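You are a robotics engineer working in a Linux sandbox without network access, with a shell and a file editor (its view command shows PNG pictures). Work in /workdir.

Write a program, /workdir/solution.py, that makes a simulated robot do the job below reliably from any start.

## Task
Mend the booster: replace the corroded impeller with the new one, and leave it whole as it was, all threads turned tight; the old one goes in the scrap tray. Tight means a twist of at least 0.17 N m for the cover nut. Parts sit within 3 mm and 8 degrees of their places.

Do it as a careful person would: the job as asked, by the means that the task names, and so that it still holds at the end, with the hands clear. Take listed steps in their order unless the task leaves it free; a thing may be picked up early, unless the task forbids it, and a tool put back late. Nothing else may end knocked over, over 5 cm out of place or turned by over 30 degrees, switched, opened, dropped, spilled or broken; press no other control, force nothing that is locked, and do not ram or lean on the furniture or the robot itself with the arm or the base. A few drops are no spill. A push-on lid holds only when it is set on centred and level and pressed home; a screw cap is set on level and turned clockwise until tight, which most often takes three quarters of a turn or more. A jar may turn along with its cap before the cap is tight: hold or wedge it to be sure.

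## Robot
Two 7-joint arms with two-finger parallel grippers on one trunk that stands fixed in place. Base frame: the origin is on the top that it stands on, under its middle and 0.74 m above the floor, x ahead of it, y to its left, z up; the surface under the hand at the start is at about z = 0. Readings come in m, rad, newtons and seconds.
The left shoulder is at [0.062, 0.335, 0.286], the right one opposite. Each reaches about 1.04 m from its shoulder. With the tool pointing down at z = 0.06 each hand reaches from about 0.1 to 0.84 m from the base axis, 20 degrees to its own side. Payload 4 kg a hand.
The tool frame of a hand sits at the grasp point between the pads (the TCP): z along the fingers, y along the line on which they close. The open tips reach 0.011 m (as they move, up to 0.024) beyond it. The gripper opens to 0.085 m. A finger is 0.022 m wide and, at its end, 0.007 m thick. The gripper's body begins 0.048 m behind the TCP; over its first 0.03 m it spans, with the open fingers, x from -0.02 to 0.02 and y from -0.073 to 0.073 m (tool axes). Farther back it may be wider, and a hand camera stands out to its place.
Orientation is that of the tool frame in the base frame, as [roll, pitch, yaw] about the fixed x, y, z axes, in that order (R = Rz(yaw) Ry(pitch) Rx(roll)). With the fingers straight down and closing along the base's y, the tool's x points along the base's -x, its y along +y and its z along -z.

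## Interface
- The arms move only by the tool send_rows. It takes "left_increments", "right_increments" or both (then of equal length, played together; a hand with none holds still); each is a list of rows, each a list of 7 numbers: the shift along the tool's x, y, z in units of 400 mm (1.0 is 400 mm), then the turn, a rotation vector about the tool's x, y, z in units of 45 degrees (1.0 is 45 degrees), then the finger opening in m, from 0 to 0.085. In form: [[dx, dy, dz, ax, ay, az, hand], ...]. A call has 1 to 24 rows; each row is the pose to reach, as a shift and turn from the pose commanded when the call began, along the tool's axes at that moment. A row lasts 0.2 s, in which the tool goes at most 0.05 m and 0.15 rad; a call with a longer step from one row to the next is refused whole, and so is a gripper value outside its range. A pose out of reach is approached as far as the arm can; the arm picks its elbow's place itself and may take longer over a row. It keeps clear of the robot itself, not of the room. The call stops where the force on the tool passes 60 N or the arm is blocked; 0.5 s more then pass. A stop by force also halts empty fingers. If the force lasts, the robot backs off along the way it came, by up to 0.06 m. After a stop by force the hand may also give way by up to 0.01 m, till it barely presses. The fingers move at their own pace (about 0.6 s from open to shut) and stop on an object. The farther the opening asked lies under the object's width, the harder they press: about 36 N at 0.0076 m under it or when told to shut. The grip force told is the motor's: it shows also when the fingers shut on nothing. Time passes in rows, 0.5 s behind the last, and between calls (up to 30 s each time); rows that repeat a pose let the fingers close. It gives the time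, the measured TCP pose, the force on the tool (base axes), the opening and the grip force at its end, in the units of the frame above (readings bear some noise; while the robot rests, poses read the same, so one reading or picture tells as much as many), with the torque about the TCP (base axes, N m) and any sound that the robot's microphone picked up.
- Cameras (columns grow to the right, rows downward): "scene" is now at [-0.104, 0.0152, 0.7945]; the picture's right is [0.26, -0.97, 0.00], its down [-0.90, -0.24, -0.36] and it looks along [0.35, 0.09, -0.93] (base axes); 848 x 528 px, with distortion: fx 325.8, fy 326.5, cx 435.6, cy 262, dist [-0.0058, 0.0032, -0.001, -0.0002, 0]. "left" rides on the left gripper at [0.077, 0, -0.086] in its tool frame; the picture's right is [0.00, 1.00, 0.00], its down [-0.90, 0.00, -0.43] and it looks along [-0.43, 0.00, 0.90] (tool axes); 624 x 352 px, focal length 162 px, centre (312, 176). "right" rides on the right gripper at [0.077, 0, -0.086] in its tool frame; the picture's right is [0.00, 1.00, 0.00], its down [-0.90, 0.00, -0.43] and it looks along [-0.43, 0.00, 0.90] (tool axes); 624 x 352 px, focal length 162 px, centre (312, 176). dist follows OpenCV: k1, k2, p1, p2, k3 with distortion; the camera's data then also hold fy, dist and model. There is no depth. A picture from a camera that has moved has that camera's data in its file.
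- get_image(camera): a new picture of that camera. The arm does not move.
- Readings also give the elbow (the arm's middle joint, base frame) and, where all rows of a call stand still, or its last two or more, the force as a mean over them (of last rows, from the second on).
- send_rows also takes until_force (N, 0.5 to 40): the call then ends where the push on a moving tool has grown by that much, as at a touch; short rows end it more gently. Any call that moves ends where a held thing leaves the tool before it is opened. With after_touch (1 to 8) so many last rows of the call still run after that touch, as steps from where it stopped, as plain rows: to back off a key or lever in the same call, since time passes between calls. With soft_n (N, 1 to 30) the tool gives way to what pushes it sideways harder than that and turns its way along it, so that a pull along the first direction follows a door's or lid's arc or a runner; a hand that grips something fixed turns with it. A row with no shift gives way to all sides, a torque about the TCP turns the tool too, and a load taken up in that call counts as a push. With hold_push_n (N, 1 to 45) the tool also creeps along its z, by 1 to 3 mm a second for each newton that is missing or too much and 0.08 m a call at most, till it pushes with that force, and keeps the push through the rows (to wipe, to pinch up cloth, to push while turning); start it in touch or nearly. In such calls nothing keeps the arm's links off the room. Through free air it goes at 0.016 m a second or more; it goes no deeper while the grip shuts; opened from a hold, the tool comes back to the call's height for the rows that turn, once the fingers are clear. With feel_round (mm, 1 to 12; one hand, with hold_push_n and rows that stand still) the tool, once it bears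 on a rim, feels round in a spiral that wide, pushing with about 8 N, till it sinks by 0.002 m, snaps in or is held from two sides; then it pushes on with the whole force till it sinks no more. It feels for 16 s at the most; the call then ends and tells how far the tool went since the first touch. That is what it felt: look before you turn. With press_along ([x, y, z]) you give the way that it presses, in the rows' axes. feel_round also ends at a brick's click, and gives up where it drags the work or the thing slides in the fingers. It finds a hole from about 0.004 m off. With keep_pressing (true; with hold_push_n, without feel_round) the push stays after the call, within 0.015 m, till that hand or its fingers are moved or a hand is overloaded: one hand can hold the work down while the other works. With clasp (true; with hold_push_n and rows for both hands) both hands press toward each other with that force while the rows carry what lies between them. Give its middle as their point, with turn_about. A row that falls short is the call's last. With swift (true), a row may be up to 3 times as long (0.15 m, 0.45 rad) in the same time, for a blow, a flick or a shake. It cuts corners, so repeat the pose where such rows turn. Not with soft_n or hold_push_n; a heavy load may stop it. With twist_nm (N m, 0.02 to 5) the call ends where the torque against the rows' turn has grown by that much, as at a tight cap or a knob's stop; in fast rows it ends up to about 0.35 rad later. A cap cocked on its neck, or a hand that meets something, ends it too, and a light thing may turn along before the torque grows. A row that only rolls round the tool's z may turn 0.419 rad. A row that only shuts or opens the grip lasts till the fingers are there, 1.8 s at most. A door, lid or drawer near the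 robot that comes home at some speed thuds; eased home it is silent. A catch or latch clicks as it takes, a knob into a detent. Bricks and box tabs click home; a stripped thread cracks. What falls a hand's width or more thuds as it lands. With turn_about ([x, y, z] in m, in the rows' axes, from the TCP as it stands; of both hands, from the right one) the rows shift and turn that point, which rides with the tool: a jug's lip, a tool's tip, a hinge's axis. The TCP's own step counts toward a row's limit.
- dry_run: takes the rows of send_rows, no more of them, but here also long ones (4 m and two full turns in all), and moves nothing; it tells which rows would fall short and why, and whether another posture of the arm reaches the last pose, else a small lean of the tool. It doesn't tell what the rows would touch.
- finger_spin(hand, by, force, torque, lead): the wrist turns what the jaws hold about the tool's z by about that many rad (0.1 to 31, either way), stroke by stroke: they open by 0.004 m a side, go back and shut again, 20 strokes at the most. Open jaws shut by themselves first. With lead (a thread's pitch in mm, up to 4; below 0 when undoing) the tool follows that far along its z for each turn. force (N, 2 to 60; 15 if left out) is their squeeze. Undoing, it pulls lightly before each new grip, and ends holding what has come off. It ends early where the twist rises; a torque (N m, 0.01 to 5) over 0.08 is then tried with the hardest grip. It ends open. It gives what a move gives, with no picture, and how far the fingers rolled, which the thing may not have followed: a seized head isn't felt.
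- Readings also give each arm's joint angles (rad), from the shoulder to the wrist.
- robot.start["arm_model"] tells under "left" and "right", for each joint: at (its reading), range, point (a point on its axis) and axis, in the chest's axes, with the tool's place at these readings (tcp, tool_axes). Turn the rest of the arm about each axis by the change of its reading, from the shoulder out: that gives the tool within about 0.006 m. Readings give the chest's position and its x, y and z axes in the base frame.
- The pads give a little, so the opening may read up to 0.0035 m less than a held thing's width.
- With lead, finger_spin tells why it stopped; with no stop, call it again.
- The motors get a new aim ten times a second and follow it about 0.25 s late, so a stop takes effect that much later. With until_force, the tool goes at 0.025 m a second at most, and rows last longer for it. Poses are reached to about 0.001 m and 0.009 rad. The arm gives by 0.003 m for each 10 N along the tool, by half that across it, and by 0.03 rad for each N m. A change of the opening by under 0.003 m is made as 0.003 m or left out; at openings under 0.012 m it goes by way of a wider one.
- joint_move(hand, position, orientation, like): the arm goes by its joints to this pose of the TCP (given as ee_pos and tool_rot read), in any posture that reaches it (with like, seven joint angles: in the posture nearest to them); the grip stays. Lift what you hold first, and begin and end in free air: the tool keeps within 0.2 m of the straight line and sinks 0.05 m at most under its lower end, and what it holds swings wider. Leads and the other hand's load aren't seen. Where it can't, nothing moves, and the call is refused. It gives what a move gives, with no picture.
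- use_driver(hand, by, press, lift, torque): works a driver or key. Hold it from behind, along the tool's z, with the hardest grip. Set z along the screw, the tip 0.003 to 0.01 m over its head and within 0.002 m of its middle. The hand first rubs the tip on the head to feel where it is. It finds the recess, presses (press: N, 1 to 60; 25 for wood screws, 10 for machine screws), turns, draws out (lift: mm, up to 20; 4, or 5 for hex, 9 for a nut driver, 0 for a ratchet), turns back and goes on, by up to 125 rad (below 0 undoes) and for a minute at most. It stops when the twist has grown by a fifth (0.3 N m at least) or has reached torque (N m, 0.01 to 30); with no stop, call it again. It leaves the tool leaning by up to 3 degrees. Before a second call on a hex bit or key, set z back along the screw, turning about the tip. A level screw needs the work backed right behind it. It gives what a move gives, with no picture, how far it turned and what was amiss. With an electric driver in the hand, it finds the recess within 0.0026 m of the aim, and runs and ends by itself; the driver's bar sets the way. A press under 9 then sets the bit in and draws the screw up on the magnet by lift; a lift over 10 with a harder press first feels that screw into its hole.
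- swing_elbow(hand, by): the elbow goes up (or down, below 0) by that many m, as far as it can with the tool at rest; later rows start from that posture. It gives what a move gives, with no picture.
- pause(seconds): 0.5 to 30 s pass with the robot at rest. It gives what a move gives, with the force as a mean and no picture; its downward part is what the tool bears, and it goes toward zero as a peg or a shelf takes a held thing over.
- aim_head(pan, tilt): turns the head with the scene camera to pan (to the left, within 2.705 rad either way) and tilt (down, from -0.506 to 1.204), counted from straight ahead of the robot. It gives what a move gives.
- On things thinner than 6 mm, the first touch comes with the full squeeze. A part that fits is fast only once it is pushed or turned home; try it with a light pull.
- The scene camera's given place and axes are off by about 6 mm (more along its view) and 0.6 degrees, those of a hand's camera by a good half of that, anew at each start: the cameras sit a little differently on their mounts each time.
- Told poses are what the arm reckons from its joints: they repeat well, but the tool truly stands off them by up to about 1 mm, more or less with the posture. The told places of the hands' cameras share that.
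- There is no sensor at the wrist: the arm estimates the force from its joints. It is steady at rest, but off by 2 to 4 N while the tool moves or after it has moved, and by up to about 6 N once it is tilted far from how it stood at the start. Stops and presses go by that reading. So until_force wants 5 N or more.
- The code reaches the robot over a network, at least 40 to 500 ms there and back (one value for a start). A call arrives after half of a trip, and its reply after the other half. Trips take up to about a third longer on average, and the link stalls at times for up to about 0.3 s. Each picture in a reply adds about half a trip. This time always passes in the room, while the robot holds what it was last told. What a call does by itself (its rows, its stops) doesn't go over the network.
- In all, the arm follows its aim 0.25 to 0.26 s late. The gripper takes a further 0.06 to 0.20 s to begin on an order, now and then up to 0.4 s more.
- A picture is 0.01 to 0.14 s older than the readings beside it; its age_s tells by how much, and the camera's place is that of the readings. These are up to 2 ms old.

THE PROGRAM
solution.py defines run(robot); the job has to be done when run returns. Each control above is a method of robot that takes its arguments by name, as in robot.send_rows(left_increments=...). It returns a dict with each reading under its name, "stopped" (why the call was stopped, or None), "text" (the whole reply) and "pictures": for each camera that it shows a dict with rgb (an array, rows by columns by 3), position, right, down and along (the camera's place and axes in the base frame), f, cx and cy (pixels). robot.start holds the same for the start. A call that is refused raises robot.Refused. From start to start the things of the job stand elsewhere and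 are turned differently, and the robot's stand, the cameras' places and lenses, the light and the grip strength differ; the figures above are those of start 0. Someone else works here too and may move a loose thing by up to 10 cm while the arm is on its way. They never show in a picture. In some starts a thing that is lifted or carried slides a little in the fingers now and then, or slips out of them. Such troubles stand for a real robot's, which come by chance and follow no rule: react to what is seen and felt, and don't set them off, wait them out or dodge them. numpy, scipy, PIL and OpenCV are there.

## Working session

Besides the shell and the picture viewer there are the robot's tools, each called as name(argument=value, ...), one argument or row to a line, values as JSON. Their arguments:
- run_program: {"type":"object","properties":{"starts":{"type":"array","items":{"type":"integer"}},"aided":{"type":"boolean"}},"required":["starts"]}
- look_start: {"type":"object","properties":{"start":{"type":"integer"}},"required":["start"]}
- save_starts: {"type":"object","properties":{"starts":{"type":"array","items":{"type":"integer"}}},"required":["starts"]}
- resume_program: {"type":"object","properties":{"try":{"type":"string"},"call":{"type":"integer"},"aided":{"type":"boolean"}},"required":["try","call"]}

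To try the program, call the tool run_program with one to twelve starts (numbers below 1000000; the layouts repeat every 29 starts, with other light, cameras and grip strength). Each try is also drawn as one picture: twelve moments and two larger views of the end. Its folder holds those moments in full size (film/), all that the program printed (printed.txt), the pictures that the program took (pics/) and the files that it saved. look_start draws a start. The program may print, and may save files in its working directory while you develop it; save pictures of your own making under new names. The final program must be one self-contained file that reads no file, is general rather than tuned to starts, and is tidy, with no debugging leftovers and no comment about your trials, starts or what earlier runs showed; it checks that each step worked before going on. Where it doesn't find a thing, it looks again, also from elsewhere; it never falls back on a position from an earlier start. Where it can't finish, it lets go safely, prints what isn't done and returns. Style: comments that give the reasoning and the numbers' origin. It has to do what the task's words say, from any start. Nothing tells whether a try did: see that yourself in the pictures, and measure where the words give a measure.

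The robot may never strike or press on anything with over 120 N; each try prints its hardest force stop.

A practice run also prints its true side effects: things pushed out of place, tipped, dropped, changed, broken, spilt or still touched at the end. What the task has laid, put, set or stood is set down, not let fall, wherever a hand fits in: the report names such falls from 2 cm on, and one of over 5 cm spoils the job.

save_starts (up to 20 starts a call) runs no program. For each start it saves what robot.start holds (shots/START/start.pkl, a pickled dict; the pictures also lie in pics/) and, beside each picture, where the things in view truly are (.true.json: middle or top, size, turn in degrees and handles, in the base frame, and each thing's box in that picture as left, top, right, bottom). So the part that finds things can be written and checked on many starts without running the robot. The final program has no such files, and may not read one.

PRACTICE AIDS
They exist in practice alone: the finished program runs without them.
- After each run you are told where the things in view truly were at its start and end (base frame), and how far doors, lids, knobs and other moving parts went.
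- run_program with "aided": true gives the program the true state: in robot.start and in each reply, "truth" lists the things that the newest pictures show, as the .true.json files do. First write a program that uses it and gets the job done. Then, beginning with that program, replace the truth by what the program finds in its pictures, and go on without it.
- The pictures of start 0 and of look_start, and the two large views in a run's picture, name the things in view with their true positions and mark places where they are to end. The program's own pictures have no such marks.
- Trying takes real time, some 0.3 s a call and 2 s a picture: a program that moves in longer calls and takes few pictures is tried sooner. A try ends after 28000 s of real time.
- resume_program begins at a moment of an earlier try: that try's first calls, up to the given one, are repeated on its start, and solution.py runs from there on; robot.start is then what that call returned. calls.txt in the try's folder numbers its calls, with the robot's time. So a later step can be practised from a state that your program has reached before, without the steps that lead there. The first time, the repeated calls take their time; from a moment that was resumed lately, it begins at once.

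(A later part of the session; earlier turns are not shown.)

```bash
cd /workdir; cat dev/harness.py; cat dev/data.py; cat mont.py; sed -n '275,300p;372,395p' runs/015_start3/log.txt | cut -c1-220 | head -70; ls runs/015_start3
```

```text
# ======================= DEV HARNESS
import pickle as _pk, traceback as _tb, time as _time
_L=[];_ST={'truth':None,'clock':0,'n':0,'pics':[],'depth':0}
np.set_printoptions(precision=4,suppress=True,linewidth=200)
def _log(*a):
    with open('log.txt','a') as f: f.write('%4d %6.1f '%(_ST['n'],_ST['clock'])+' '*_ST['depth']+' '.join(str(x) for x in a)+'\n')
def _fmt(x):
    if isinstance(x,Part): return '<%s %s %.1f>'%(x.name,None if x.centre is None else np.round(x.centre,4),np.degrees(x.yaw))
    if isinstance(x,Pose): return '(%s h%.2f l%.2f)'%(np.round(x.point,3),x.heading,x.lean)
    if isinstance(x,(float,np.floating)): return '%.3f'%x
    if isinstance(x,(list,View)): return '..'
    if isinstance(x,tuple): return '('+','.join(_fmt(y) for y in x)+')'
    return str(x)
_NAMES={'cover':'pump cover'}
def _true(part):
    n='cover nut' if part.kind is NUT else _NAMES.get(part.name,part.name)
    T=[t for t in (_ST['truth'] or []) if t['name']==n]
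    if not T or part.centre is None: return 'no truth'
    t=min(T,key=lambda t:np.linalg.norm(np.array(t['centre'])-part.centre));c=np.array(t['centre'])
    if part.kind is COVER: c=c+0.0107*toward(np.radians(t['yaw']+90))
    return 'TRUE d=%s yaw %s tilt %s'%(np.round((part.centre-c)*1e3,1),t['yaw'],t.get('tilt'))
def _wrap(cls,name,after=None):
    f=getattr(cls,name)
    def g(self,*a,**k):
        _log('>',name,*[_fmt(x) for x in a]);_ST['depth']+=1
        try: r=f(self,*a,**k)
        except (Trouble,_ST['Refused']) as e:
            if not getattr(e,'_seen',0):
                e._seen=1;_log('!!',name,type(e).__name__,e);print('!!',_ST['n'],name,e)
            raise
        finally: _ST['depth']-=1
        if r is not None or after: _log('<',name,_fmt(r),after(self,*a) if after else '')
        return r
    setattr(cls,name,g)
for _n in 'survey search pick grip check_hold put_aside set_down unscrew start_nut is_tight screw_on lift_cover scrap_old fit back_off plan_grasp stroke comes_free best_spot stand_up inspect final_check'.split():
    if hasattr(Job,_n): _wrap(Job,_n)
_wrap(Job,'spot_again',lambda s,p,v:_fmt(p)+_true(p))
_m=measure
def measure(view,part,reach):
    top,yaw,c=FITS[part.kind](view,part.top,reach);r=_m(view,part,reach)
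    _log('measure',part.name,'c=%.2f'%c,'d',np.round((top-part.top)[:2]*1e3,2),'dyaw %.1f'%np.degrees(fold(yaw-part.yaw,part.kind.period)),_fmt(r),_true(r or part));return r
_c=calibrate
def calibrate(*a):
    r=_c(*a);_log('calibrate',r);return r
class _Proxy:
    def __init__(s,r): s._r=r;s.start=r.start;s.Refused=r.Refused
    def __getattr__(s,name):
        f=getattr(s._r,name)
        def g(**k):
            _ST['n']+=1
            r=f(**k)
            if name=='get_image':
                _ST['truth']=r.get('truth');_log('pic',k['camera'])
                _ST['pics'].append((_ST['n'],r.get('truth')))
            elif name=='dry_run':
                if 'fall short' in r['text']: _log('dry',r['text'][:200].replace('\n',' '))
            elif name=='send_rows':
                side=[x for x in k if x.endswith('increments')][0].split('_')[0];_ST['clock']=r['clock'];t=r['text']
                extra=[l[:220] for l in t.split('\n') if not l.startswith(('left','right','chest','head','clock')) and l.strip()]
                rot=Rotation.from_euler('xyz',r[side+'_tool_rot']).as_matrix()
                _log('go',side[0],len(k[side+'_increments']),np.array(r[side+'_ee_pos']),'h%.3f'%np.arctan2(rot[0,1],-rot[1,1]),'F',r[side+'_contact_force'],'Tz',r[side+'_wrist_torque'][2],'w',r[side+'_grip_width'],r[side+'_grasp_force'],'q7',r[side+'_joint angles'][6],'el',r[side+'_elbow'][2],{a:b for a,b in k.items() if not a.endswith('increments')} or '',*extra)
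            return r
        return g
_run=run
def run(robot):
    _ST['Refused']=robot.Refused
    try: _run(_Proxy(robot))
    except Exception:
        _log(_tb.format_exc());print(_tb.format_exc()[-600:])
    _pk.dump(_ST['pics'],open('truths.pkl','wb'));print('clock',_ST['clock'])
import pickle,json,glob,os,numpy as np,cv2
def starts():
    return sorted(int(os.path.basename(d)) for d in glob.glob('/workdir/shots/*'))
def start(s): return pickle.load(open(f'/workdir/shots/{s}/start.pkl','rb'))
def truth(s):
    th={}
    for k in (s,s%29,s%29+29):
        for c in ['scene','left','right']:
            f=f'/workdir/shots/{k}/pics/000_{c}.true.json'
            if os.path.exists(f):
                for t in json.load(open(f))['things']:
                    th[(t['name'],tuple(t.get('centre',t.get('top'))))]=t
    return list(th.values())
def named(T,n): return [t for t in T if t['name']==n]
def pic(run,n):
    f=sorted(glob.glob(f'/workdir/runs/{run}/pics/{n:03d}_*.png'))[0]
    d=json.load(open(f[:-3]+'json'));d={k:(np.array(v) if isinstance(v,list) else v) for k,v in d.items()}
    d['rgb']=cv2.imread(f)[:,:,::-1].copy();return d
import cv2,numpy as np,sys
def mont(files,cols,out,scale=1.0,labels=None):
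    ims=[cv2.imread(f) if isinstance(f,str) else f for f in files]
    ims=[cv2.resize(i,None,fx=scale,fy=scale,interpolation=cv2.INTER_CUBIC if scale>1 else cv2.INTER_AREA) for i in ims]
    h=max(i.shape[0] for i in ims);w=max(i.shape[1] for i in ims)
    rows=(len(ims)+cols-1)//cols
    M=np.zeros((rows*h,cols*w,3),np.uint8)
    for k,i in enumerate(ims):
        r,c=divmod(k,cols)
        i=i.copy()
        if labels: cv2.putText(i,str(labels[k]),(3,14),0,0.5,(0,255,255),1)
        M[r*h:r*h+i.shape[0],c*w:c*w+i.shape[1]]=i
    cv2.imwrite(out,M)
def crop(f,x0,y0,x1,y1): return cv2.imread(f)[y0:y1,x0:x1]
 209  477.7  go r 1 [ 0.2501 -0.0303  0.214 ] h0.007 F [-0.5, 1.1, -2.3] Tz 0.09 w 0.034 33.8 q7 -1.363 el 0.6809 
 210  478.6  go r 1 [ 0.2489 -0.03    0.2139] h0.007 F [-1.2, 0.7, -3.0] Tz 0.1 w 0.034 33.8 q7 -1.365 el 0.6809 
 211  479.5  go r 1 [ 0.2489 -0.0308  0.2139] h-0.002 F [0.5, -1.2, -3.2] Tz 0.2 w 0.034 33.4 q7 -1.361 el 0.682 
 212  481.7  go r 7 [ 0.2485 -0.0304  0.193 ] h-0.002 F [-0.6, -0.4, -1.8] Tz 0.01 w 0.034 33.9 q7 -1.398 el 0.677 {'until_force': 8} stopped in row 7 (right hand): the force on the tool changed by as much as was asked; 
 213  482.8  go r 1 [ 0.2486 -0.0303  0.193 ] h-0.002 F [-0.5, -0.2, 0.9] Tz 0.03 w 0.0464 0.2 q7 -1.398 el 0.677 
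 214  484.0  go r 3 [ 0.2486 -0.0307  0.2533] h-0.002 F [-0.6, 0.3, -0.7] Tz -0.05 w 0.0464 0.0 q7 -1.29 el 0.69 
 214  484.0 > screw_on <first nut [0.139  0.0887 0.009 ] -54.5>
 214  484.0  > stroke <first nut [0.139  0.0887 0.009 ] -54.5>
 214  484.0  < stroke (-1.102,3.398) 
 214  484.0  > start_nut <first nut [0.139  0.0887 0.009 ] -54.5> -1.102 3.398
 214  484.0   > pick <first nut [0.139  0.0887 0.009 ] -54.5>
 214  484.0    > plan_grasp <first nut [0.139  0.0887 0.009 ] -54.5>
 215  484.0    < plan_grasp ([0.139 0.089 0.031] h1.38 l0.00) 
 216  488.6    go r 18 [0.1382 0.0882 0.0912] h1.386 F [-0.2, -0.4, -0.6] Tz -0.1 w 0.0491 0.0 q7 -0.766 el 0.576 
 217  488.6    pic right
 217  488.6    > spot_again <first nut [0.139  0.0887 0.009 ] -54.5> ..
 217  488.6    < spot_again True <first nut [0.139  0.0857 0.009 ] -54.5>TRUE d=[ 0.  -3.3  0. ] yaw -18.0 tilt 0
 217  488.6    measure first nut c=1.53 d [-0.12  2.77] dyaw 54.5 <first nut [0.1389 0.0884 0.009 ] 0.0> TRUE d=[-0.1 -0.6  0. ] yaw -18.0 tilt 0
 217  488.6    > grip <first nut [0.1389 0.0884 0.009 ] 0.0> 1.382 0.000
 218  490.0     go r 1 [0.1395 0.088  0.0604] h1.386 F [-0.5, -1.7, -0.3] Tz 0.03 w 0.0491 0.1 q7 -0.812 el 0.5629 
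 219  490.8     go r 1 [0.1386 0.0894 0.0605] h1.377 F [-0.3, -1.8, 0.3] Tz 0.05 w 0.0491 0.0 q7 -0.827 el 0.5641 
 220  491.7     go r 1 [0.1386 0.0881 0.0614] h1.377 F [-0.1, -0.1, 0.0] Tz -0.1 w 0.0491 0.0 q7 -0.819 el 0.5638 
 221  492.5     go r 1 [0.1395 0.088  0.0615] h1.386 F [0.0, 0.2, -0.5] Tz -0.16 w 0.0491 0.0 q7 -0.81 el 0.5639 
 222  494.8     go r 8 [0.1388 0.0877 0.0304] h1.386 F [-1.1, -0.3, 0.7] Tz 0.08 w 0.0491 0.0 q7 -0.867 el 0.546 {'until_force': 10}
 223  496.0     go r 1 [0.1396 0.0884 0.0302] h1.386 F [0.0, -0.5, 0.2] Tz 0.03 w 0.0248 28.7 q7 -0.866 el 0.546 
 224  496.0     pic right
 290  625.0  > is_tight
 291  626.5   go r 2 [ 0.1955 -0.0299  0.1894] h1.391 F [2.9, 0.8, 0.2] Tz 0.21 w 0.0248 28.3 q7 0.133 el 0.696 
 292  627.5   go r 1 [ 0.1943 -0.0299  0.1893] h1.382 F [0.0, 0.6, -0.6] Tz -0.15 w 0.0388 0.1 q7 0.12 el 0.696 
 292  627.5  < is_tight True 
 293  628.5  go r 2 [ 0.1946 -0.0307  0.2246] h1.382 F [-0.2, 0.1, -0.6] Tz -0.02 w 0.0388 0.1 q7 0.154 el 0.7011 
 293  628.5 > screw_on <second nut [ 0.3288 -0.2006  0.009 ] -91.2>
 293  628.5  > stroke <second nut [ 0.3288 -0.2006  0.009 ] -91.2>
 293  628.5  < stroke (-1.381,3.119) 
 293  628.5  > start_nut <second nut [ 0.3288 -0.2006  0.009 ] -91.2> -1.381 3.119
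 293  628.5   > pick <second nut [ 0.3288 -0.2006  0.009 ] -91.2>
 293  628.5    > plan_grasp <second nut [ 0.3288 -0.2006  0.009 ] -91.2>
 294  628.5    < plan_grasp ([ 0.329 -0.201  0.031] h0.46 l0.00) 
 295  632.0    go r 13 [ 0.3274 -0.2012  0.0901] h0.459 F [-0.1, 1.1, -0.1] Tz 0.01 w 0.0488 0.0 q7 -0.007 el 0.6781 
 296  632.0    pic right
 296  632.0    > spot_again <second nut [ 0.3288 -0.2006  0.009 ] -91.2> ..
 296  632.0    < spot_again True <second nut [ 0.3265 -0.2014  0.009 ] -91.2>TRUE d=[-2.5 -1.4 -0. ] yaw -55.0 tilt 0
 296  632.0    measure second nut c=1.73 d [2.05 1.1 ] dyaw 91.2 <second nut [ 0.3286 -0.2003  0.009 ] 0.0> TRUE d=[-0.4 -0.3 -0. ] yaw -55.0 tilt 0
 296  632.0    > grip <second nut [ 0.3286 -0.2003  0.009 ] 0.0> 0.461 0.000
 297  633.1     go r 1 [ 0.3291 -0.1998  0.0608] h0.457 F [-1.3, -0.2, -0.5] Tz -0.04 w 0.0488 0.0 q7 0.0 el 0.6629 
 298  633.9     go r 1 [ 0.3287 -0.1997  0.0617] h0.466 F [-0.1, -0.3, 0.1] Tz -0.08 w 0.0488 0.0 q7 -0.016 el 0.6639 
 299  634.8     go r 1 [ 0.3285 -0.2008  0.0604] h0.459 F [0.8, -0.1, 0.3] Tz 0.05 w 0.0488 0.1 q7 0.002 el 0.664 
 300  635.6     go r 1 [ 0.3285 -0.2007  0.0616] h0.457 F [0.0, -0.1, -0.4] Tz -0.03 w 0.0488 0.1 q7 -0.009 el 0.6639 
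 301  637.9     go r 8 [ 0.3291 -0.2002  0.0303] h0.457 F [0.3, -0.5, 0.2] Tz 0.07 w 0.0488 0.1 q7 -0.014 el 0.644 {'until_force': 10}
 302  639.7     go r 1 [ 0.329  -0.2001  0.0305] h0.457 F [0.2, -0.4, 0.3] Tz 0.07 w 0.0248 33.7 q7 -0.014 el 0.644 
calls.txt
film
film.png
log.txt
pics
printed.txt
solution.py
truths.pkl
```

```bash
cd /workdir; awk '$1>=232 && $1<=292' runs/015_start3/log.txt | grep -v 'go r 1 ' | cut -c1-250 | sed 's/ el 0\.[0-9]*//'; echo; awk '($1>=372 && $1<=390) || ($1>=485)' runs/015_start3/log.txt | grep -v 'h.*w 0.038.*xx' | cut -c1-200 | sed 's/ el 0\.[0-9]*//' | grep -E 'w 0.02|tight'
```

```text
 232  508.2   go r 3 [ 0.1952 -0.0307  0.1944] h-2.892 F [1.6, -1.1, 0.5] Tz -0.04 w 0.0245 28.0 q7 1.073 {'until_force': 6} stopped in row 3 (right hand): the force on the tool changed by as much as was asked; the commanded pose now lies on
 234  513.2   go r 12 [ 0.1959 -0.0308  0.1925] h-1.110 F [3.2, -5.9, -1.2] Tz 0.05 w 0.0245 28.1 q7 -1.707 
 235  514.0   > comes_free
 237  515.7   < comes_free False 
 238  521.0  go r 13 [ 0.1952 -0.0292  0.1943] h-2.874 F [-2.1, -1.4, 0.3] Tz -0.13 w 0.0384 0.0 q7 1.253 
 243  529.1  go r 12 [ 0.1954 -0.0302  0.193 ] h-1.101 F [2.9, 1.4, 0.3] Tz -0.11 w 0.0248 28.3 q7 -1.508 {'twist_nm': 0.35}
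 244  533.5  go r 12 [ 0.1962 -0.0304  0.1942] h-2.880 F [0.1, -1.1, -1.1] Tz -0.04 w 0.0388 0.0 q7 1.253 
 249  541.5  go r 12 [ 0.1956 -0.0302  0.193 ] h-1.110 F [3.9, -2.9, 0.5] Tz -0.01 w 0.0245 32.4 q7 -1.511 {'twist_nm': 0.35}
 250  546.9  go r 12 [ 0.1951 -0.03    0.1931] h-2.875 F [-0.7, -1.3, 0.1] Tz 0.06 w 0.0384 0.1 q7 1.246 
 255  555.2  go r 12 [ 0.1958 -0.0305  0.1917] h-1.111 F [3.4, -1.3, 0.0] Tz -0.12 w 0.0248 28.9 q7 -1.503 {'twist_nm': 0.35}
 256  560.7  go r 12 [ 0.1952 -0.0306  0.1925] h-2.873 F [-1.0, -0.6, -1.4] Tz -0.03 w 0.0388 0.1 q7 1.251 
 261  569.1  go r 12 [ 0.1956 -0.0299  0.1907] h-1.108 F [3.7, -2.0, -0.2] Tz -0.05 w 0.0248 33.0 q7 -1.51 {'twist_nm': 0.35}
 262  574.5  go r 12 [ 0.1951 -0.0302  0.1911] h-2.873 F [0.3, 0.7, -1.0] Tz -0.03 w 0.0388 0.0 q7 1.241 
 267  582.4  go r 12 [ 0.1958 -0.0304  0.1895] h-1.105 F [2.6, -0.1, 0.4] Tz 0.02 w 0.0245 33.5 q7 -1.492 {'twist_nm': 0.35}
 268  587.1  go r 12 [ 0.1958 -0.0302  0.1901] h-2.884 F [-0.2, -0.5, 0.3] Tz 0.1 w 0.0384 0.1 q7 1.236 
 273  595.2  go r 12 [ 0.1955 -0.0305  0.1892] h-1.108 F [4.0, -2.0, -0.4] Tz 0.0 w 0.0248 29.5 q7 -1.504 {'twist_nm': 0.35}
 274  600.6  go r 12 [ 0.1957 -0.0298  0.1897] h-2.873 F [-1.5, -0.4, -0.8] Tz -0.02 w 0.0388 0.1 q7 1.237 
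 279  608.5  go r 12 [ 0.196  -0.0309  0.189 ] h-1.108 F [2.6, -1.9, 0.4] Tz 0.0 w 0.024 29.5 q7 -1.48 {'twist_nm': 0.35}
 280  613.4  go r 12 [ 0.1953 -0.0303  0.19  ] h-2.878 F [0.4, -0.8, -0.9] Tz 0.06 w 0.0384 0.0 q7 1.241 
 285  620.0  go r 12 [ 0.195  -0.0307  0.1881] h0.974 F [-0.5, 0.4, -0.3] Tz -0.19 w 0.0245 26.9 q7 -0.161 {'twist_nm': 0.35} stopped in row 8 (right hand): the torque grew by the amount asked; the commanded pose is now the measured one
 286  621.5  go r 3 [ 0.195  -0.0305  0.1883] h1.455 F [1.0, 0.9, 1.2] Tz 0.01 w 0.0384 0.1 q7 0.195 
 290  625.0  > is_tight
 291  626.5   go r 2 [ 0.1955 -0.0299  0.1894] h1.391 F [2.9, 0.8, 0.2] Tz 0.21 w 0.0248 28.3 q7 0.133 
 292  627.5  < is_tight True 

 372  777.7  go r 12 [ 0.2765 -0.0771  0.1888] h-1.387 F [1.7, 3.7, -0.2] Tz 0.06 w 0.024 32.9 q7 -1.388 {'twist_nm': 0.35}
 378  789.8  go r 12 [ 0.2755 -0.0772  0.1884] h0.572 F [-0.7, -0.7, 0.4] Tz -0.04 w 0.024 26.9 q7 -0.232 {'twist_nm': 0.35} stopped in row 8 (right hand): the torque grew by the amount asked
 383  794.7  > is_tight
 384  796.0   go r 2 [ 0.2761 -0.0775  0.1891] h1.108 F [0.1, -0.4, -0.4] Tz 0.11 w 0.024 26.7 q7 0.162 
 386  798.5   go r 2 [ 0.276  -0.0775  0.189 ] h1.042 F [0.2, -0.9, 1.1] Tz 0.34 w 0.0245 27.4 q7 0.099 
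 387  799.5  < is_tight True 
 485  968.3   go r 2 [0.2765 0.0171 0.1893] h1.180 F [-1.0, -0.9, 1.2] Tz 0.23 w 0.0248 27.7 q7 0.045 
 487  970.7   go r 2 [0.2766 0.0171 0.1892] h1.115 F [-0.3, -0.7, 0.1] Tz 0.18 w 0.0248 30.2 q7 -0.01 
 489  973.4   go r 2 [0.2766 0.017  0.1892] h1.039 F [-0.5, -0.7, 0.5] Tz 0.18 w 0.0248 26.5 q7 -0.075 
 491  976.3   go r 2 [0.2765 0.0169 0.1892] h0.963 F [-1.6, -0.1, -0.6] Tz 0.12 w 0.0245 32.9 q7 -0.147 
 493  980.2   go r 2 [0.2765 0.0168 0.1891] h0.895 F [-0.4, 0.7, 0.0] Tz 0.08 w 0.024 33.5 q7 -0.204 
 495  983.7   go r 2 [0.2762 0.0169 0.1894] h0.833 F [1.4, 0.3, 0.4] Tz 0.25 w 0.0245 27.3 q7 -0.269 
 496  984.7  < is_tight True 
```

```bash
cd /workdir; awk '($1>=285 && $1<=292)||($1>=378 && $1<=387)||($1>=470 && $1<=497)' runs/015_start3/log.txt | sed 's/ el 0\.[0-9]*//; s/stopped in row \([0-9]*\).*/STOP \1/' | cut -c1-150; cat runs/015_start3/printed.txt | tail -5; ls runs
```

```text
 285  620.0  go r 12 [ 0.195  -0.0307  0.1881] h0.974 F [-0.5, 0.4, -0.3] Tz -0.19 w 0.0245 26.9 q7 -0.161 {'twist_nm': 0.35} STOP 8
 286  621.5  go r 3 [ 0.195  -0.0305  0.1883] h1.455 F [1.0, 0.9, 1.2] Tz 0.01 w 0.0384 0.1 q7 0.195 
 287  622.4  go r 1 [ 0.195  -0.0307  0.1893] h1.443 F [-1.1, -0.4, 0.6] Tz -0.04 w 0.0384 0.1 q7 0.188 
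 288  623.2  go r 1 [ 0.1951 -0.0306  0.1884] h1.454 F [-0.8, 0.3, -0.3] Tz -0.05 w 0.0384 0.2 q7 0.192 
 289  624.1  go r 1 [ 0.1953 -0.0297  0.1892] h1.444 F [-0.2, 0.1, 0.4] Tz -0.01 w 0.0384 0.1 q7 0.187 
 290  625.0  go r 1 [ 0.195  -0.0305  0.1893] h1.454 F [0.0, -0.1, -0.3] Tz -0.01 w 0.0384 0.1 q7 0.192 
 290  625.0  > is_tight
 291  626.5   go r 2 [ 0.1955 -0.0299  0.1894] h1.391 F [2.9, 0.8, 0.2] Tz 0.21 w 0.0248 28.3 q7 0.133 
 292  627.5   go r 1 [ 0.1943 -0.0299  0.1893] h1.382 F [0.0, 0.6, -0.6] Tz -0.15 w 0.0388 0.1 q7 0.12 
 292  627.5  < is_tight True 
 378  789.8  go r 12 [ 0.2755 -0.0772  0.1884] h0.572 F [-0.7, -0.7, 0.4] Tz -0.04 w 0.024 26.9 q7 -0.232 {'twist_nm': 0.35} STOP 8
 379  791.3  go r 3 [ 0.2752 -0.0771  0.1883] h1.178 F [0.6, -1.2, 0.4] Tz 0.08 w 0.0384 0.1 q7 0.223 
 380  792.2  go r 1 [ 0.2766 -0.0777  0.1894] h1.164 F [-1.2, 1.2, 0.6] Tz 0.01 w 0.0384 0.1 q7 0.23 
 381  793.0  go r 1 [ 0.2755 -0.0764  0.1892] h1.166 F [1.1, 1.1, 0.4] Tz 0.0 w 0.0384 0.0 q7 0.213 
 382  793.9  go r 1 [ 0.2763 -0.0773  0.1884] h1.166 F [-0.3, 1.4, -0.4] Tz 0.05 w 0.0384 0.1 q7 0.216 
 383  794.7  go r 1 [ 0.2764 -0.0775  0.1891] h1.175 F [-0.2, 0.7, -0.4] Tz 0.05 w 0.0384 0.0 q7 0.225 
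 383  794.7  > is_tight
 384  796.0   go r 2 [ 0.2761 -0.0775  0.1891] h1.108 F [0.1, -0.4, -0.4] Tz 0.11 w 0.024 26.7 q7 0.162 
 385  797.1   go r 1 [ 0.2761 -0.0775  0.189 ] h1.107 F [-0.2, -0.2, -0.5] Tz -0.06 w 0.0384 0.1 q7 0.161 
 386  798.5   go r 2 [ 0.276  -0.0775  0.189 ] h1.042 F [0.2, -0.9, 1.1] Tz 0.34 w 0.0245 27.4 q7 0.099 
 387  799.5   go r 1 [ 0.276  -0.0775  0.189 ] h1.031 F [0.2, -0.7, 0.8] Tz -0.03 w 0.0384 0.0 q7 0.089 
 387  799.5  < is_tight True 
 470  942.5  go r 1 [0.2759 0.0163 0.1889] h-3.016 F [0.1, -0.8, -0.7] Tz 0.12 w 0.0384 0.1 q7 1.255 
 471  946.8  go r 12 [0.2767 0.0163 0.1884] h-1.239 F [3.1, -3.3, 1.7] Tz 0.14 w 0.0245 26.8 q7 -1.346 {'twist_nm': 0.35}
 472  951.9  go r 12 [0.2762 0.0166 0.1889] h-3.009 F [0.4, -0.2, 1.0] Tz -0.11 w 0.0384 0.1 q7 1.264 
 473  952.7  go r 1 [0.2759 0.0167 0.189 ] h-3.019 F [-0.8, 0.1, 0.0] Tz -0.09 w 0.0384 0.0 q7 1.253 
 474  953.5  go r 1 [0.2759 0.0166 0.1897] h-3.019 F [-0.5, 0.6, 0.0] Tz -0.08 w 0.0384 0.2 q7 1.255 
 475  954.4  go r 1 [0.2758 0.016  0.1892] h-3.019 F [0.7, 0.9, 0.9] Tz 0.03 w 0.0384 0.1 q7 1.253 
 476  955.3  go r 1 [0.2756 0.0162 0.1894] h-3.019 F [0.5, 0.7, 0.8] Tz 0.02 w 0.0384 0.0 q7 1.253 
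 477  959.1  go r 12 [0.2758 0.0168 0.189 ] h0.293 F [0.7, 0.2, 0.5] Tz 0.02 w 0.0245 27.0 q7 -0.511 {'twist_nm': 0.35} STOP 9
 478  960.9  go r 4 [0.2762 0.0166 0.189 ] h1.314 F [-0.4, -0.8, 0.2] Tz -0.06 w 0.0388 0.1 q7 0.159 
 479  961.7  go r 1 [0.2756 0.0168 0.1889] h1.313 F [0.8, 1.9, 0.2] Tz 0.03 w 0.0388 0.1 q7 0.175 
 480  962.6  go r 1 [0.2761 0.0162 0.1889] h1.322 F [-0.6, -0.6, -0.1] Tz -0.01 w 0.0388 0.0 q7 0.182 
 481  963.4  go r 1 [0.2759 0.016  0.1886] h1.312 F [0.3, -0.8, -0.2] Tz -0.04 w 0.0388 0.2 q7 0.176 
 482  964.3  go r 1 [0.2759 0.016  0.1899] h1.313 F [-0.1, -0.5, 0.0] Tz 0.0 w 0.0388 0.1 q7 0.168 
 482  964.3  > is_tight
 483  965.6   go r 2 [0.2764 0.017  0.19  ] h1.255 F [0.1, -1.6, 2.7] Tz 0.19 w 0.0248 27.9 q7 0.112 
 484  966.8   go r 1 [0.2764 0.017  0.1892] h1.245 F [-1.1, 0.6, 0.5] Tz -0.02 w 0.0388 0.1 q7 0.103 
 485  968.3   go r 2 [0.2765 0.0171 0.1893] h1.180 F [-1.0, -0.9, 1.2] Tz 0.23 w 0.0248 27.7 q7 0.045 
 486  969.3   go r 1 [0.2765 0.0171 0.1892] h1.178 F [-1.6, -0.8, 1.1] Tz 0.04 w 0.0388 0.0 q7 0.045 
 487  970.7   go r 2 [0.2766 0.0171 0.1892] h1.115 F [-0.3, -0.7, 0.1] Tz 0.18 w 0.0248 30.2 q7 -0.01 
 488  972.0   go r 1 [0.2766 0.0171 0.1892] h1.105 F [-0.6, -0.5, 0.0] Tz 0.01 w 0.0388 0.0 q7 -0.019 
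 489  973.4   go r 2 [0.2766 0.017  0.1892] h1.039 F [-0.5, -0.7, 0.5] Tz 0.18 w 0.0248 26.5 q7 -0.075 
 490  974.5   go r 1 [0.2767 0.017  0.1892] h1.039 F [-0.6, -0.6, 0.5] Tz 0.09 w 0.0388 0.0 q7 -0.077 
 491  976.3   go r 2 [0.2765 0.0169 0.1892] h0.963 F [-1.6, -0.1, -0.6] Tz 0.12 w 0.0245 32.9 q7 -0.147 
 492  977.4   go r 1 [0.2765 0.0169 0.1892] h0.963 F [-1.4, 0.0, -0.6] Tz 0.07 w 0.0388 0.0 q7 -0.147 
 493  980.2   go r 2 [0.2765 0.0168 0.1891] h0.895 F [-0.4, 0.7, 0.0] Tz 0.08 w 0.024 33.5 q7 -0.204 
 494  982.4   go r 1 [0.2764 0.0169 0.1896] h0.895 F [-0.7, 0.8, -1.0] Tz 0.1 w 0.0384 0.1 q7 -0.204 
 495  983.7   go r 2 [0.2762 0.0169 0.1894] h0.833 F [1.4, 0.3, 0.4] Tz 0.25 w 0.0245 27.3 q7 -0.269 
 496  984.7   go r 1 [0.2761 0.0169 0.1893] h0.822 F [0.0, 0.6, -0.5] Tz 0.0 w 0.0384 0.0 q7 -0.278 
 496  984.7  < is_tight True 
 497  985.8  go r 2 [0.2763 0.0167 0.2245] h0.822 F [-1.2, 0.7, -0.4] Tz -0.15 w 0.0384 0.0 q7 -0.267 
!! 306 check_hold the second nut slid in the fingers
!! 401 check_hold the third nut slid in the fingers
The booster is mended.
clock 990.8
003_start3
004_start3
005_start3
006_start3
007_start3
008_start17
008_start20
008_start3
009_start3
010_start3
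011_start3
012_start3
013_start0
013_start21
013_start5
015_start20
015_start3
015_start5
```

```bash
cd /workdir; grep -l finger_spin runs/*/calls.txt; grep -h -i -E "spin|rolled" runs/*/printed.txt runs/*/log.txt 2>/dev/null | cut -c1-330 | head -30
```

```text
runs/004_start3/calls.txt
runs/005_start3/calls.txt
runs/006_start3/calls.txt
runs/007_start3/calls.txt
runs/012_start3/calls.txt
clock: 36.4 | right_ee_pos: [0.2765, -0.0775, 0.1904] | right_tool_rot: [-3.14, 0.0, -1.56] | right_contact_force: [-0.1, -0.4, -0.6] | right_mean force: [-0.15, -0.47, -0.56] | right_wrist_torque: [0.01, -0.23, -0.04] | right_grip_width: 0.0381 | right_grasp_force: 0.0 | right_joint angles: [-0.082, 0.883, -1.674, 2.012, 0.904,
clock: 73.3 | right_ee_pos: [0.2764, -0.0772, 0.1914] | right_tool_rot: [3.139, 0.003, -1.539] | right_contact_force: [0.1, -0.8, -0.9] | right_mean force: [0.02, -0.78, -0.89] | right_wrist_torque: [0.08, -0.14, -0.03] | right_grip_width: 0.0381 | right_grasp_force: 0.0 | right_joint angles: [-0.096, 0.84, -1.637, 2.011, 0.871,
clock: 110.2 | right_ee_pos: [0.2767, -0.0777, 0.1929] | right_tool_rot: [3.138, 0.002, -1.525] | right_contact_force: [-0.4, -0.3, 0.8] | right_mean force: [-0.31, -0.23, 0.83] | right_wrist_torque: [-0.03, -0.27, -0.04] | right_grip_width: 0.0381 | right_grasp_force: 0.1 | right_joint angles: [-0.101, 0.812, -1.614, 2.007, 0.8
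clock: 146.8 | right_ee_pos: [0.2764, -0.0774, 0.1941] | right_tool_rot: [-3.141, 0.004, -1.512] | right_contact_force: [0.3, -1.0, 0.3] | right_mean force: [0.28, -0.99, 0.33] | right_wrist_torque: [0.11, -0.1, 0.02] | right_grip_width: 0.0381 | right_grasp_force: 0.2 | right_joint angles: [-0.103, 0.798, -1.609, 2.007, 0.84, 1
clock: 183.6 | right_ee_pos: [0.2766, -0.0771, 0.1959] | right_tool_rot: [-3.14, 0.002, -1.495] | right_contact_force: [0.6, -0.9, 0.4] | right_mean force: [0.71, -0.9, 0.43] | right_wrist_torque: [0.06, -0.12, 0.12] | right_grip_width: 0.0381 | right_grasp_force: 0.0 | right_joint angles: [-0.099, 0.808, -1.621, 2.002, 0.845, 1
clock: 218.0 | right_ee_pos: [0.2766, -0.0768, 0.2016] | right_tool_rot: [3.138, 0.005, -1.323] | right_contact_force: [0.3, 0.4, -1.0] | right_wrist_torque: [-0.18, -0.16, 0.03] | right_grip_width: 0.0248 | right_grasp_force: 33.8 | right_joint angles: [-0.068, 0.969, -1.778, 1.99, 0.937, 1.491, 3.0] | right_elbow: [0.401, -0.3
clock: 77.4 | right_ee_pos: [0.2767, -0.0768, 0.1922] | right_tool_rot: [3.133, -0.002, -1.232] | right_contact_force: [1.1, -0.7, 1.6] | right_mean force: [1.09, -0.61, 1.64] | right_wrist_torque: [-0.06, -0.02, -0.1] | right_grip_width: 0.0376 | right_grasp_force: 0.0 | right_joint angles: [-0.047, 1.014, -1.787, 2.002, 0.97, 
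clock: 145.6 | right_ee_pos: [0.2762, -0.0768, 0.1944] | right_tool_rot: [3.141, -0.009, -1.228] | right_contact_force: [-0.2, -1.1, 0.2] | right_mean force: [-0.27, -1.09, 0.17] | right_wrist_torque: [0.19, -0.28, -0.09] | right_grip_width: 0.0372 | right_grasp_force: 0.2 | right_joint angles: [-0.045, 0.993, -1.777, 2.0, 0.963
clock: 214.3 | right_ee_pos: [0.2763, -0.0771, 0.1969] | right_tool_rot: [-3.129, -0.008, -1.235] | right_contact_force: [-0.6, -0.6, 0.9] | right_mean force: [-0.66, -0.72, 0.91] | right_wrist_torque: [0.02, -0.26, 0.04] | right_grip_width: 0.0372 | right_grasp_force: 0.0 | right_joint angles: [-0.024, 1.047, -1.841, 2.005, 0.9
clock: 296.8 | right_ee_pos: [0.2761, 0.0162, 0.1924] | right_tool_rot: [-3.122, -0.002, -1.36] | right_contact_force: [0.1, 0.6, 1.4] | right_mean force: [0.11, 0.63, 1.37] | right_wrist_torque: [-0.12, -0.19, -0.1] | right_grip_width: 0.0376 | right_grasp_force: 0.0 | right_joint angles: [0.208, 0.929, -1.552, 1.792, 0.962, 1.
clock: 365.3 | right_ee_pos: [0.2762, 0.017, 0.1962] | right_tool_rot: [-3.133, 0.004, -1.353] | right_contact_force: [0.3, -1.3, -0.4] | right_mean force: [0.23, -1.23, -0.38] | right_wrist_torque: [0.17, -0.09, -0.16] | right_grip_width: 0.0372 | right_grasp_force: 0.0 | right_joint angles: [0.202, 0.848, -1.464, 1.782, 0.878,
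clock: 433.6 | right_ee_pos: [0.2764, 0.0166, 0.1986] | right_tool_rot: [-3.142, 0.012, -1.348] | right_contact_force: [-1.2, -0.9, 0.6] | right_mean force: [-1.15, -0.86, 0.65] | right_wrist_torque: [0.07, -0.48, 0.02] | right_grip_width: 0.0372 | right_grasp_force: 0.1 | right_joint angles: [0.188, 0.864, -1.492, 1.778, 0.883,
clock: 449.9 | right_ee_pos: [0.2393, -0.0653, 0.1903] | right_tool_rot: [-3.06, -0.148, -1.091] | right_contact_force: [0.2, 0.2, -1.2] | right_mean force: [0.24, 0.2, -1.27] | right_wrist_torque: [-0.11, -0.18, 0.07] | right_grip_width: 0.0 | right_grasp_force: 23.4 | right_joint angles: [0.3, 1.215, -1.972, 2.049, 1.082, 1.90
clock: 122.1 | ee_pos: [0.2779, -0.0768, 0.2003] | tool_rot: [3.127, -0.003, -2.77] | contact_force: [-1.0, -0.2, -1.1] | wrist_torque: [-0.15, -0.33, -0.03] | grip_width: 0.0245 | grasp_force: 33.9 | joint angles: [0.948, 0.194, 0.124, 2.023, -0.047, 0.925, 2.714] | elbow: [0.1119, -0.267, 0.6991] | fingers rolled: -7.854 | str
clock: 292.7 | ee_pos: [0.2761, 0.0164, 0.1957] | tool_rot: [3.138, 0.0, 1.333] | contact_force: [0.1, 0.1, 0.4] | mean force: [0.12, 0.09, 0.43] | wrist_torque: [-0.11, -0.16, -0.13] | grip_width: 0.0381 | grasp_force: 0.0 | joint angles: [0.962, 0.36, -0.068, 1.803, 0.033, 0.979, 0.29] | elbow: [0.149, -0.2121, 0.68] | fingers
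clock: 360.0 | ee_pos: [0.2765, 0.0165, 0.1988] | tool_rot: [-3.138, 0.001, -2.423] | contact_force: [-0.5, -0.6, -0.2] | mean force: [-0.45, -0.61, -0.22] | wrist_torque: [0.07, -0.16, -0.05] | grip_width: 0.0381 | grasp_force: 0.1 | joint angles: [0.288, 0.611, -1.122, 1.773, 0.607, 1.15, 2.258] | elbow: [0.2901, -0.2709, 0.63
clock: 422.3 | ee_pos: [0.2762, 0.0166, 0.2028] | tool_rot: [-3.137, 0.003, -1.395] | contact_force: [0.5, -0.7, -0.2] | mean force: [0.49, -0.65, -0.1] | wrist_torque: [0.06, -0.1, -0.08] | grip_width: 0.0376 | grasp_force: 0.0 | joint angles: [0.201, 0.817, -1.443, 1.768, 0.841, 1.34, 3.058] | elbow: [0.358, -0.2811, 0.5791] |
RES rolled [ 0.2763 -0.0765  0.1929] [-4.3 -0.4 -0.4] [-0.07 -0.22 -0.14] ([0.277, -0.077, 0.172], 148.0, 0)
RES rolled [ 0.2765 -0.0753  0.1932] [-5.2  3.8 -0.4] [ 0.09 -0.58  0.04] ([0.277, -0.077, 0.172], 148.0, 0)
RES rolled [ 0.2765 -0.0746  0.1945] [-2.9  1.1 -3.1] [ 0.27 -0.25 -0.1 ] ([0.277, -0.077, 0.172], 147.0, 0)
RES rolled [ 0.2764 -0.075   0.1946] [-3.6  1.8  0.5] [ 0.19 -0.06  0.13] ([0.277, -0.077, 0.172], 148.0, 0)
RES rolled [ 0.2763 -0.0753  0.1955] [-0.3 10.5 -6.8] [ 0.26 -0.35 -0.11] ([0.277, -0.077, 0.173], 147.0, 0)
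RES rolled [ 0.2765 -0.0746  0.1969] [-5.8  5.4 -1.5] [ 0.22 -0.08  0.  ] ([0.277, -0.077, 0.172], 148.0, 0)
RES clock: 832.2 | ee_pos: [0.2762, -0.0763, 0.1856] | tool_rot: [-3.141, -0.002, 2.969] | contact_force: [0.3, 0.2, 0.2] | mean force: [0.16, 0.21, 0.23] | wrist_torque: [0.03, -0.21, 0.04] | grip_width: 0.0372 | grasp_force: 0.2 | joint angles: [1.866, 0.93, 1.838, 2.075, -0.89, 1.468, -3.053] | elbow: [-0.026, 0.0001, 0.532] 
RES clock: 906.5 | ee_pos: [0.277, -0.0762, 0.1823] | tool_rot: [3.124, -0.002, 0.283] | contact_force: [-0.3, 0.5, -0.5] | mean force: [-0.29, 0.48, -0.41] | wrist_torque: [-0.18, -0.27, -0.04] | grip_width: 0.0372 | grasp_force: 0.0 | joint angles: [1.333, 0.248, 0.56, 2.058, -0.148, 0.885, -0.41] | elbow: [0.0911, -0.228, 0.6
RES clock: 923.1 | ee_pos: [0.2765, -0.0765, 0.1823] | tool_rot: [3.138, -0.012, -1.035] | contact_force: [0.3, 0.8, 0.9] | mean force: [0.32, 0.7, 0.79] | wrist_torque: [-0.19, -0.21, 0.03] | grip_width: 0.036 | grasp_force: 0.0 | joint angles: [1.475, 0.267, 0.744, 2.065, -0.215, 0.895, -1.648] | elbow: [0.0782, -0.216, 0.6909
```

```bash
cd /workdir; grep -h -E "fingers rolled" runs/*/printed.txt | sed 's/.*fingers rolled/fingers rolled/' | cut -c1-300 | sort | uniq -c | sort -rn | head -20; echo; grep -h RES runs/012_start3/printed.txt | sed 's/| joint angles[^|]*//; s/| elbow[^|]*//' | cut -c1-330 | tail -30
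```

```text
      6 fingers rolled', 'strokes', 'truth', 'pictures']
      5 fingers rolled: -12.566 | strokes: 5
      1 fingers rolled: 9.617 | strokes: 4 ([0.277, -0.077, 0.169], -49.0, 0)
      1 fingers rolled: 8.988 | strokes: 4 ([0.277, -0.077, 0.167], 154.0, 0)
      1 fingers rolled: 2.147 | strokes: 3 | stopped: the twist at the wrist rose to the torque asked for ([0.277, -0.077, 0.167], 19.0, 0)
      1 fingers rolled: 0.0 | strokes: 0 | stopped: the jaws are shut, and hold nothing
      1 fingers rolled: -7.854 | strokes: 3 | stopped: it has come off its thread and is still held
      1 fingers rolled: -12.217 | strokes: 5
      1 fingers rolled: -12.008 | strokes: 6
      1 fingers rolled: -11.99 | strokes: 5
      1 fingers rolled: -10.489 | strokes: 5

RES stroke 2 [ 0.06 -0.11  0.04] [ 1.1  5.5 -0.3] None ([0.277, -0.077, 0.17], 176.0, 0)
RES stroke 3 [-0.07 -0.27  0.05] [ 2.8 12.2  0.9] None ([0.277, -0.077, 0.17], 145.0, 0)
RES clock: 832.2 | ee_pos: [0.2762, -0.0763, 0.1856] | tool_rot: [-3.141, -0.002, 2.969] | contact_force: [0.3, 0.2, 0.2] | mean force: [0.16, 0.21, 0.23] | wrist_torque: [0.03, -0.21, 0.04] | grip_width: 0.0372 | grasp_force: 0.2 | fingers rolled: 9.617 | strokes: 4 ([0.277, -0.077, 0.169], -49.0, 0)
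RES clock: 906.5 | ee_pos: [0.277, -0.0762, 0.1823] | tool_rot: [3.124, -0.002, 0.283] | contact_force: [-0.3, 0.5, -0.5] | mean force: [-0.29, 0.48, -0.41] | wrist_torque: [-0.18, -0.27, -0.04] | grip_width: 0.0372 | grasp_force: 0.0 | fingers rolled: 8.988 | strokes: 4 ([0.277, -0.077, 0.167], 154.0, 0)
RES clock: 923.1 | ee_pos: [0.2765, -0.0765, 0.1823] | tool_rot: [3.138, -0.012, -1.035] | contact_force: [0.3, 0.8, 0.9] | mean force: [0.32, 0.7, 0.79] | wrist_torque: [-0.19, -0.21, 0.03] | grip_width: 0.036 | grasp_force: 0.0 | fingers rolled: 2.147 | strokes: 3 | stopped: the twist at the wrist rose to the torque asked for 
RES grip [-0.22 -0.24  0.08] ([0.277, -0.077, 0.167], 19.0, 0)
RES tight 0 psi 1.475 1.487 [-0.24 -0.35  0.37] 0.0248 ([0.277, -0.077, 0.167], 19.0, 0) []
RES tight 1 psi 1.450 1.464 [-0.16 -0.35  0.33] 0.0248 ([0.277, -0.077, 0.167], 19.0, 0) []
RES tight 2 psi 1.425 1.437 [ 0.02 -0.01  0.17] 0.0248 ([0.277, -0.077, 0.167], 19.0, 0) []
RES tight 3 psi 1.400 1.410 [ 0.03 -0.18  0.35] 0.0248 ([0.277, -0.077, 0.167], 18.0, 0) []
RES tight 4 psi 1.375 1.389 [-0.07 -0.14  0.23] 0.0248 ([0.277, -0.077, 0.167], 18.0, 0) []
RES tight 5 psi 1.350 1.361 [ 0.23 -0.46  0.28] 0.0248 ([0.277, -0.077, 0.167], 18.0, 0) []
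RES tight 6 psi 1.325 1.337 [ 0.03 -0.36  0.26] 0.0248 ([0.277, -0.077, 0.167], 18.0, 0) []
RES tight 7 psi 1.300 1.307 [ 0.14 -0.41  0.16] 0.0248 ([0.277, -0.077, 0.167], 18.0, 0) []
RES tight 8 psi 1.275 1.284 [-0.01 -0.4   0.14] 0.0248 ([0.277, -0.077, 0.167], 18.0, 0) []
RES tight 9 psi 1.250 1.260 [-0.06 -0.32  0.09] 0.0248 ([0.277, -0.077, 0.167], 18.0, 0) []
RES tight 10 psi 1.225 1.236 [ 0.01 -0.38  0.11] 0.0248 ([0.277, -0.077, 0.167], 18.0, 0) []
RES tight 11 psi 1.200 1.210 [-0.21 -0.52  0.11] 0.0245 ([0.277, -0.077, 0.167], 18.0, 0) []
RES tight 12 psi 1.175 1.185 [-0.1  -0.44  0.13] 0.0245 ([0.277, -0.077, 0.167], 18.0, 0) []
RES tight 13 psi 1.150 1.159 [ 0.1  -0.44  0.18] 0.0245 ([0.277, -0.077, 0.167], 18.0, 0) []
RES tight 14 psi 1.070 1.085 [ 0.1  -0.37  0.27] 0.024 ([0.277, -0.077, 0.167], 18.0, 0) []
RES tight 15 psi 0.990 1.007 [-0.23 -0.32  0.57] 0.0245 ([0.277, -0.077, 0.167], 17.0, 0) []
RES tight 16 psi 0.910 0.921 [-0.1  -0.06  0.4 ] 0.0248 ([0.277, -0.077, 0.167], 17.0, 0) []
RES tight 17 psi 0.830 0.838 [ 0.18 -0.36  0.03] 0.0248 ([0.277, -0.077, 0.167], 16.0, 0) []
RES tight 18 psi 0.750 0.757 [-0.24 -0.26  0.25] 0.0248 ([0.277, -0.077, 0.167], 16.0, 0) []
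RES tight 19 psi 0.670 0.679 [ 0.05 -0.43  0.19] 0.0248 ([0.277, -0.077, 0.167], 16.0, 0) []
RES tight 20 psi 0.590 0.597 [-0.15 -0.09  0.06] 0.0245 ([0.277, -0.077, 0.167], 16.0, 0) []
RES tight 21 psi 0.510 0.525 [-0.13 -0.34  0.25] 0.024 ([0.277, -0.077, 0.167], 16.0, 0) []
RES tight 22 psi 0.430 0.447 [-0.15 -0.26  0.39] 0.0245 ([0.277, -0.077, 0.167], 15.0, 0) []
RES tight 23 psi 0.350 0.363 [ 0.01 -0.15  0.14] 0.0248 ([0.277, -0.077, 0.167], 13.0, 0) []
```

```bash
cd /workdir; cat dev/t6.py; grep -h "measure cover" runs/015_start*/log.txt | cut -c1-170; ls runs/015_start20/pics | head -80 | tr '\n' ' '; grep -n " pic " runs/015_start20/log.txt | awk '{print $2}' | tr '\n' ' '
```

```text
from data import *;from sol import *
import sys,time;sys.path.append('..');from mont import mont
np.set_printoptions(precision=4,suppress=True,linewidth=150)
V=[View(pic('003_start3',n)) for n in(6,9,11,14)]
ax,yaw,m,mis=calibrate(V,np.array([0.25,-0.03,0]),np.radians(57));print(ax,yaw,m,mis)
def V(r,n): return View(pic(r,n),m)
t=time.time()
print(fit_cover(V('008_start3',147),np.array([0.25,-0.03,0.181+pic('008_start3',147)['position'][2]-pic('008_start3',145)['position'][2]]),0.004),time.time()-t)
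for n in (238,249,261,276,283):
    P=pic('010_start3',n);z=P['position'][2]-pic('008_start3',145)['position'][2];print(n,z,fit_cover(V('010_start3',n),np.array([0.25,-0.03,0.181+z]),0.004))
for n in(17,20,23): print(fit_impeller(V('003_start3',n),np.array([0.27,-0.272,0.023]),0.008))
ims=[]
for s in (0,5,21):
    D=pickle.load(open(f'../runs/013_start{s}/survey.pkl','rb'));c=D['c']*[1,1,0]
    ax,yaw,m,mis=calibrate([View(l['pic']) for l in D['log'] if l['tag']=='low'],c,np.radians(57))
    W=[View(l['pic'],m,0.085) for l in D['log'] if l['tag'] in('low','high','imphigh')]
    class R: start=D['start']
    J=Job(R);J.axis=ax;J.bench=Bench(ax,0,[a.shoulder for a in J.arms],J.parts)
    t=time.time()
    for p in(J.tray,J.new): p.centre=J.best_spot(p,W);print(p.centre)
    print(D['imp'],time.time()-t);J.bench.carve(W);print(time.time()-t)
    for im in (J.bench.room_round([])/0.15,(J.bench.gap<0).sum(2)/30):
        ims.append(cv2.resize(cv2.applyColorMap((np.clip(im,0,1)*255).astype(np.uint8)[::-1,::-1],cv2.COLORMAP_TURBO),None,fx=3,fy=3,interpolation=0))
mont(ims[::2]+ims[1::2],3,'../v/m1.png')
 147  390.7   measure cover c=0.46 d [-0.74 -0.02] dyaw -0.4 <cover [ 0.2491 -0.0308  0.1655] 179.5> TRUE d=[-1.6  0.2 -0.5] yaw -90.0 tilt 0
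 214  488.4   measure cover c=0.28 d [-3.52  2.67] dyaw 0.3 None TRUE d=[ 2.3 -2.3 -0.5] yaw -125.0 tilt 0
 219  493.0   measure cover c=0.29 d [-3.64  2.7 ] dyaw 0.6 None TRUE d=[ 2.3 -2.7 -0.5] yaw -125.0 tilt 0
 224  498.3   measure cover c=0.24 d [-3.53  3.06] dyaw 0.4 None TRUE d=[ 2.6 -2.8 -0.5] yaw -125.0 tilt 0
 229  502.7   measure cover c=0.27 d [-3.75  3.15] dyaw 0.4 None TRUE d=[ 2.3 -2.9 -0.5] yaw -125.0 tilt 0
 234  508.1   measure cover c=0.28 d [-3.46  3.04] dyaw 0.4 None TRUE d=[ 2.7 -2.7 -0.5] yaw -125.0 tilt 0
 239  513.2   measure cover c=0.27 d [-3.51  2.78] dyaw 0.6 None TRUE d=[ 2.3 -3.  -0.5] yaw -125.0 tilt 0
 244  518.8   measure cover c=0.27 d [-3.22  3.25] dyaw 0.2 None TRUE d=[ 2.5 -2.9 -0.5] yaw -125.0 tilt 0
 134  363.6   measure cover c=0.40 d [-0.61 -0.5 ] dyaw -0.4 <cover [ 0.2484 -0.0312  0.1655] 179.5> TRUE d=[-1.3 -0.2 -0.5] yaw -90.0 tilt 0
 197  460.6   measure cover c=0.49 d [-3.26  2.63] dyaw 0.3 <cover [ 0.4501 -0.2008  0.0155] 140.9> TRUE d=[-1.2  1.  -0.5] yaw -129.0 tilt 0
 204  467.9    measure cover c=0.70 d [ 0.21 -0.23] dyaw 0.0 <cover [ 0.45   -0.2014  0.0155] 140.9> TRUE d=[-0.3  0.3 -0.5] yaw -129.0 tilt 0
 207  475.4   measure cover c=0.58 d [-0.16 -0.22] dyaw 0.1 <cover [ 0.2487 -0.0313  0.2149] 179.6> TRUE d=[-1.  -0.3 -1.1] yaw -90.0 tilt 0
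 127  397.1   measure cover c=0.00 d [ 0.91 -1.01] dyaw -0.2 None TRUE d=[-0.4 -0.1 -0.5] yaw -90.0 tilt 0
 208  528.6   measure cover c=0.20 d [-4.51  0.55] dyaw -0.1 None TRUE d=[ 4.2 -1.1 -0.5] yaw 143.0 tilt 0
 213  534.0   measure cover c=0.23 d [-5.14  0.82] dyaw -0.2 None TRUE d=[ 4.2 -1.3 -0.5] yaw 143.0 tilt 0
 218  539.3   measure cover c=0.21 d [-4.72  0.78] dyaw 0.2 None TRUE d=[ 4.3 -1.3 -0.5] yaw 143.0 tilt 0
 223  545.0   measure cover c=0.23 d [-4.59  1.03] dyaw -0.2 None TRUE d=[ 4.2 -1.5 -0.5] yaw 143.0 tilt 0
 228  551.1   measure cover c=0.22 d [-4.59  1.14] dyaw -0.2 None TRUE d=[ 4.3 -1.6 -0.5] yaw 143.0 tilt 0
 233  557.0   measure cover c=0.23 d [-4.68  0.88] dyaw -0.1 None TRUE d=[ 4.4 -1.6 -0.5] yaw 143.0 tilt 0
 238  562.2   measure cover c=0.20 d [-4.9   1.32] dyaw -0.2 None TRUE d=[ 4.2 -1.6 -0.5] yaw 143.0 tilt 0
000_left.json 000_left.png 000_right.json 000_right.png 000_scene.json 000_scene.png 005_right.json 005_right.png 007_right.json 007_right.png 010_right.json 010_right.png 012_right.json 012_right.png 015_right.json 015_right.png 019_right.json 019_right.png 021_right.json 021_right.png 023_right.json 023_right.png 026_right.json 026_right.png 028_right.json 028_right.png 181_right.json 181_right.png 192_right.json 192_right.png 198_right.json 198_right.png 202_right.json 202_right.png 211_right.json 211_right.png 218_right.json 218_right.png 221_right.json 221_right.png 231_right.json 231_right.png 238_right.json 238_right.png 241_right.json 241_right.png 252_right.json 252_right.png 257_right.json 257_right.png 262_right.json 262_right.png 267_right.json 267_right.png 273_right.json 273_right.png 278_right.json 278_right.png 283_right.json 283_right.png 4 6 8 10 12 15 17 19 21 23 147 157 163 167 175 182 185 194 201 204 214 219 224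 229 234 239 244 
```

```bash
cd /workdir; ls runs/015_start5/pics/*.png | sed 's/.*\///' | tr '\n' ' '; ls runs/015_start3/pics/*.png | sed 's/.*\///' | tr '\n' ' '; grep " pic " runs/015_start3/log.txt | awk '{print $1}' | tr '\n' ' '; head -12 runs/015_start3/calls.txt | cut -c1-150
```

```text
000_left.png 000_right.png 000_scene.png 006_right.png 008_right.png 011_right.png 013_right.png 016_right.png 021_right.png 023_right.png 026_right.png 164_right.png 174_right.png 181_right.png 185_right.png 194_right.png 210_right.png 217_right.png 220_right.png 229_right.png 236_right.png 240_right.png 250_right.png 255_right.png 260_right.png 266_right.png 271_right.png 276_right.png 281_right.png 000_left.png 000_right.png 000_scene.png 005_right.png 008_right.png 010_right.png 013_right.png 015_right.png 019_right.png 021_right.png 024_right.png 026_right.png 029_right.png 167_right.png 178_right.png 186_right.png 190_right.png 199_right.png 214_right.png 221_right.png 224_right.png 235_right.png 242_right.png 245_right.png 256_right.png 263_right.png 267_right.png 340_right.png 347_right.png 350_right.png 360_right.png 365_right.png 368_right.png 439_right.png 446_right.png 450_right.png 458_right.png 465_right.png 468_right.png 4 6 8 10 12 15 17 19 21 23 134 144 151 155 163 177 184 187 197 204 207 217 224 227 296 303 306 315 320 323 391 398 401 409 416 419 1 5.3 s send_rows
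2 7.3 s send_rows
3 9.3 s send_rows
4 9.5 s get_image
5 10.8 s send_rows
6 11.0 s get_image
7 14.1 s send_rows
8 14.3 s get_image
9 17.4 s send_rows
10 17.5 s get_image
11 20.8 s send_rows
12 20.9 s get_image
```

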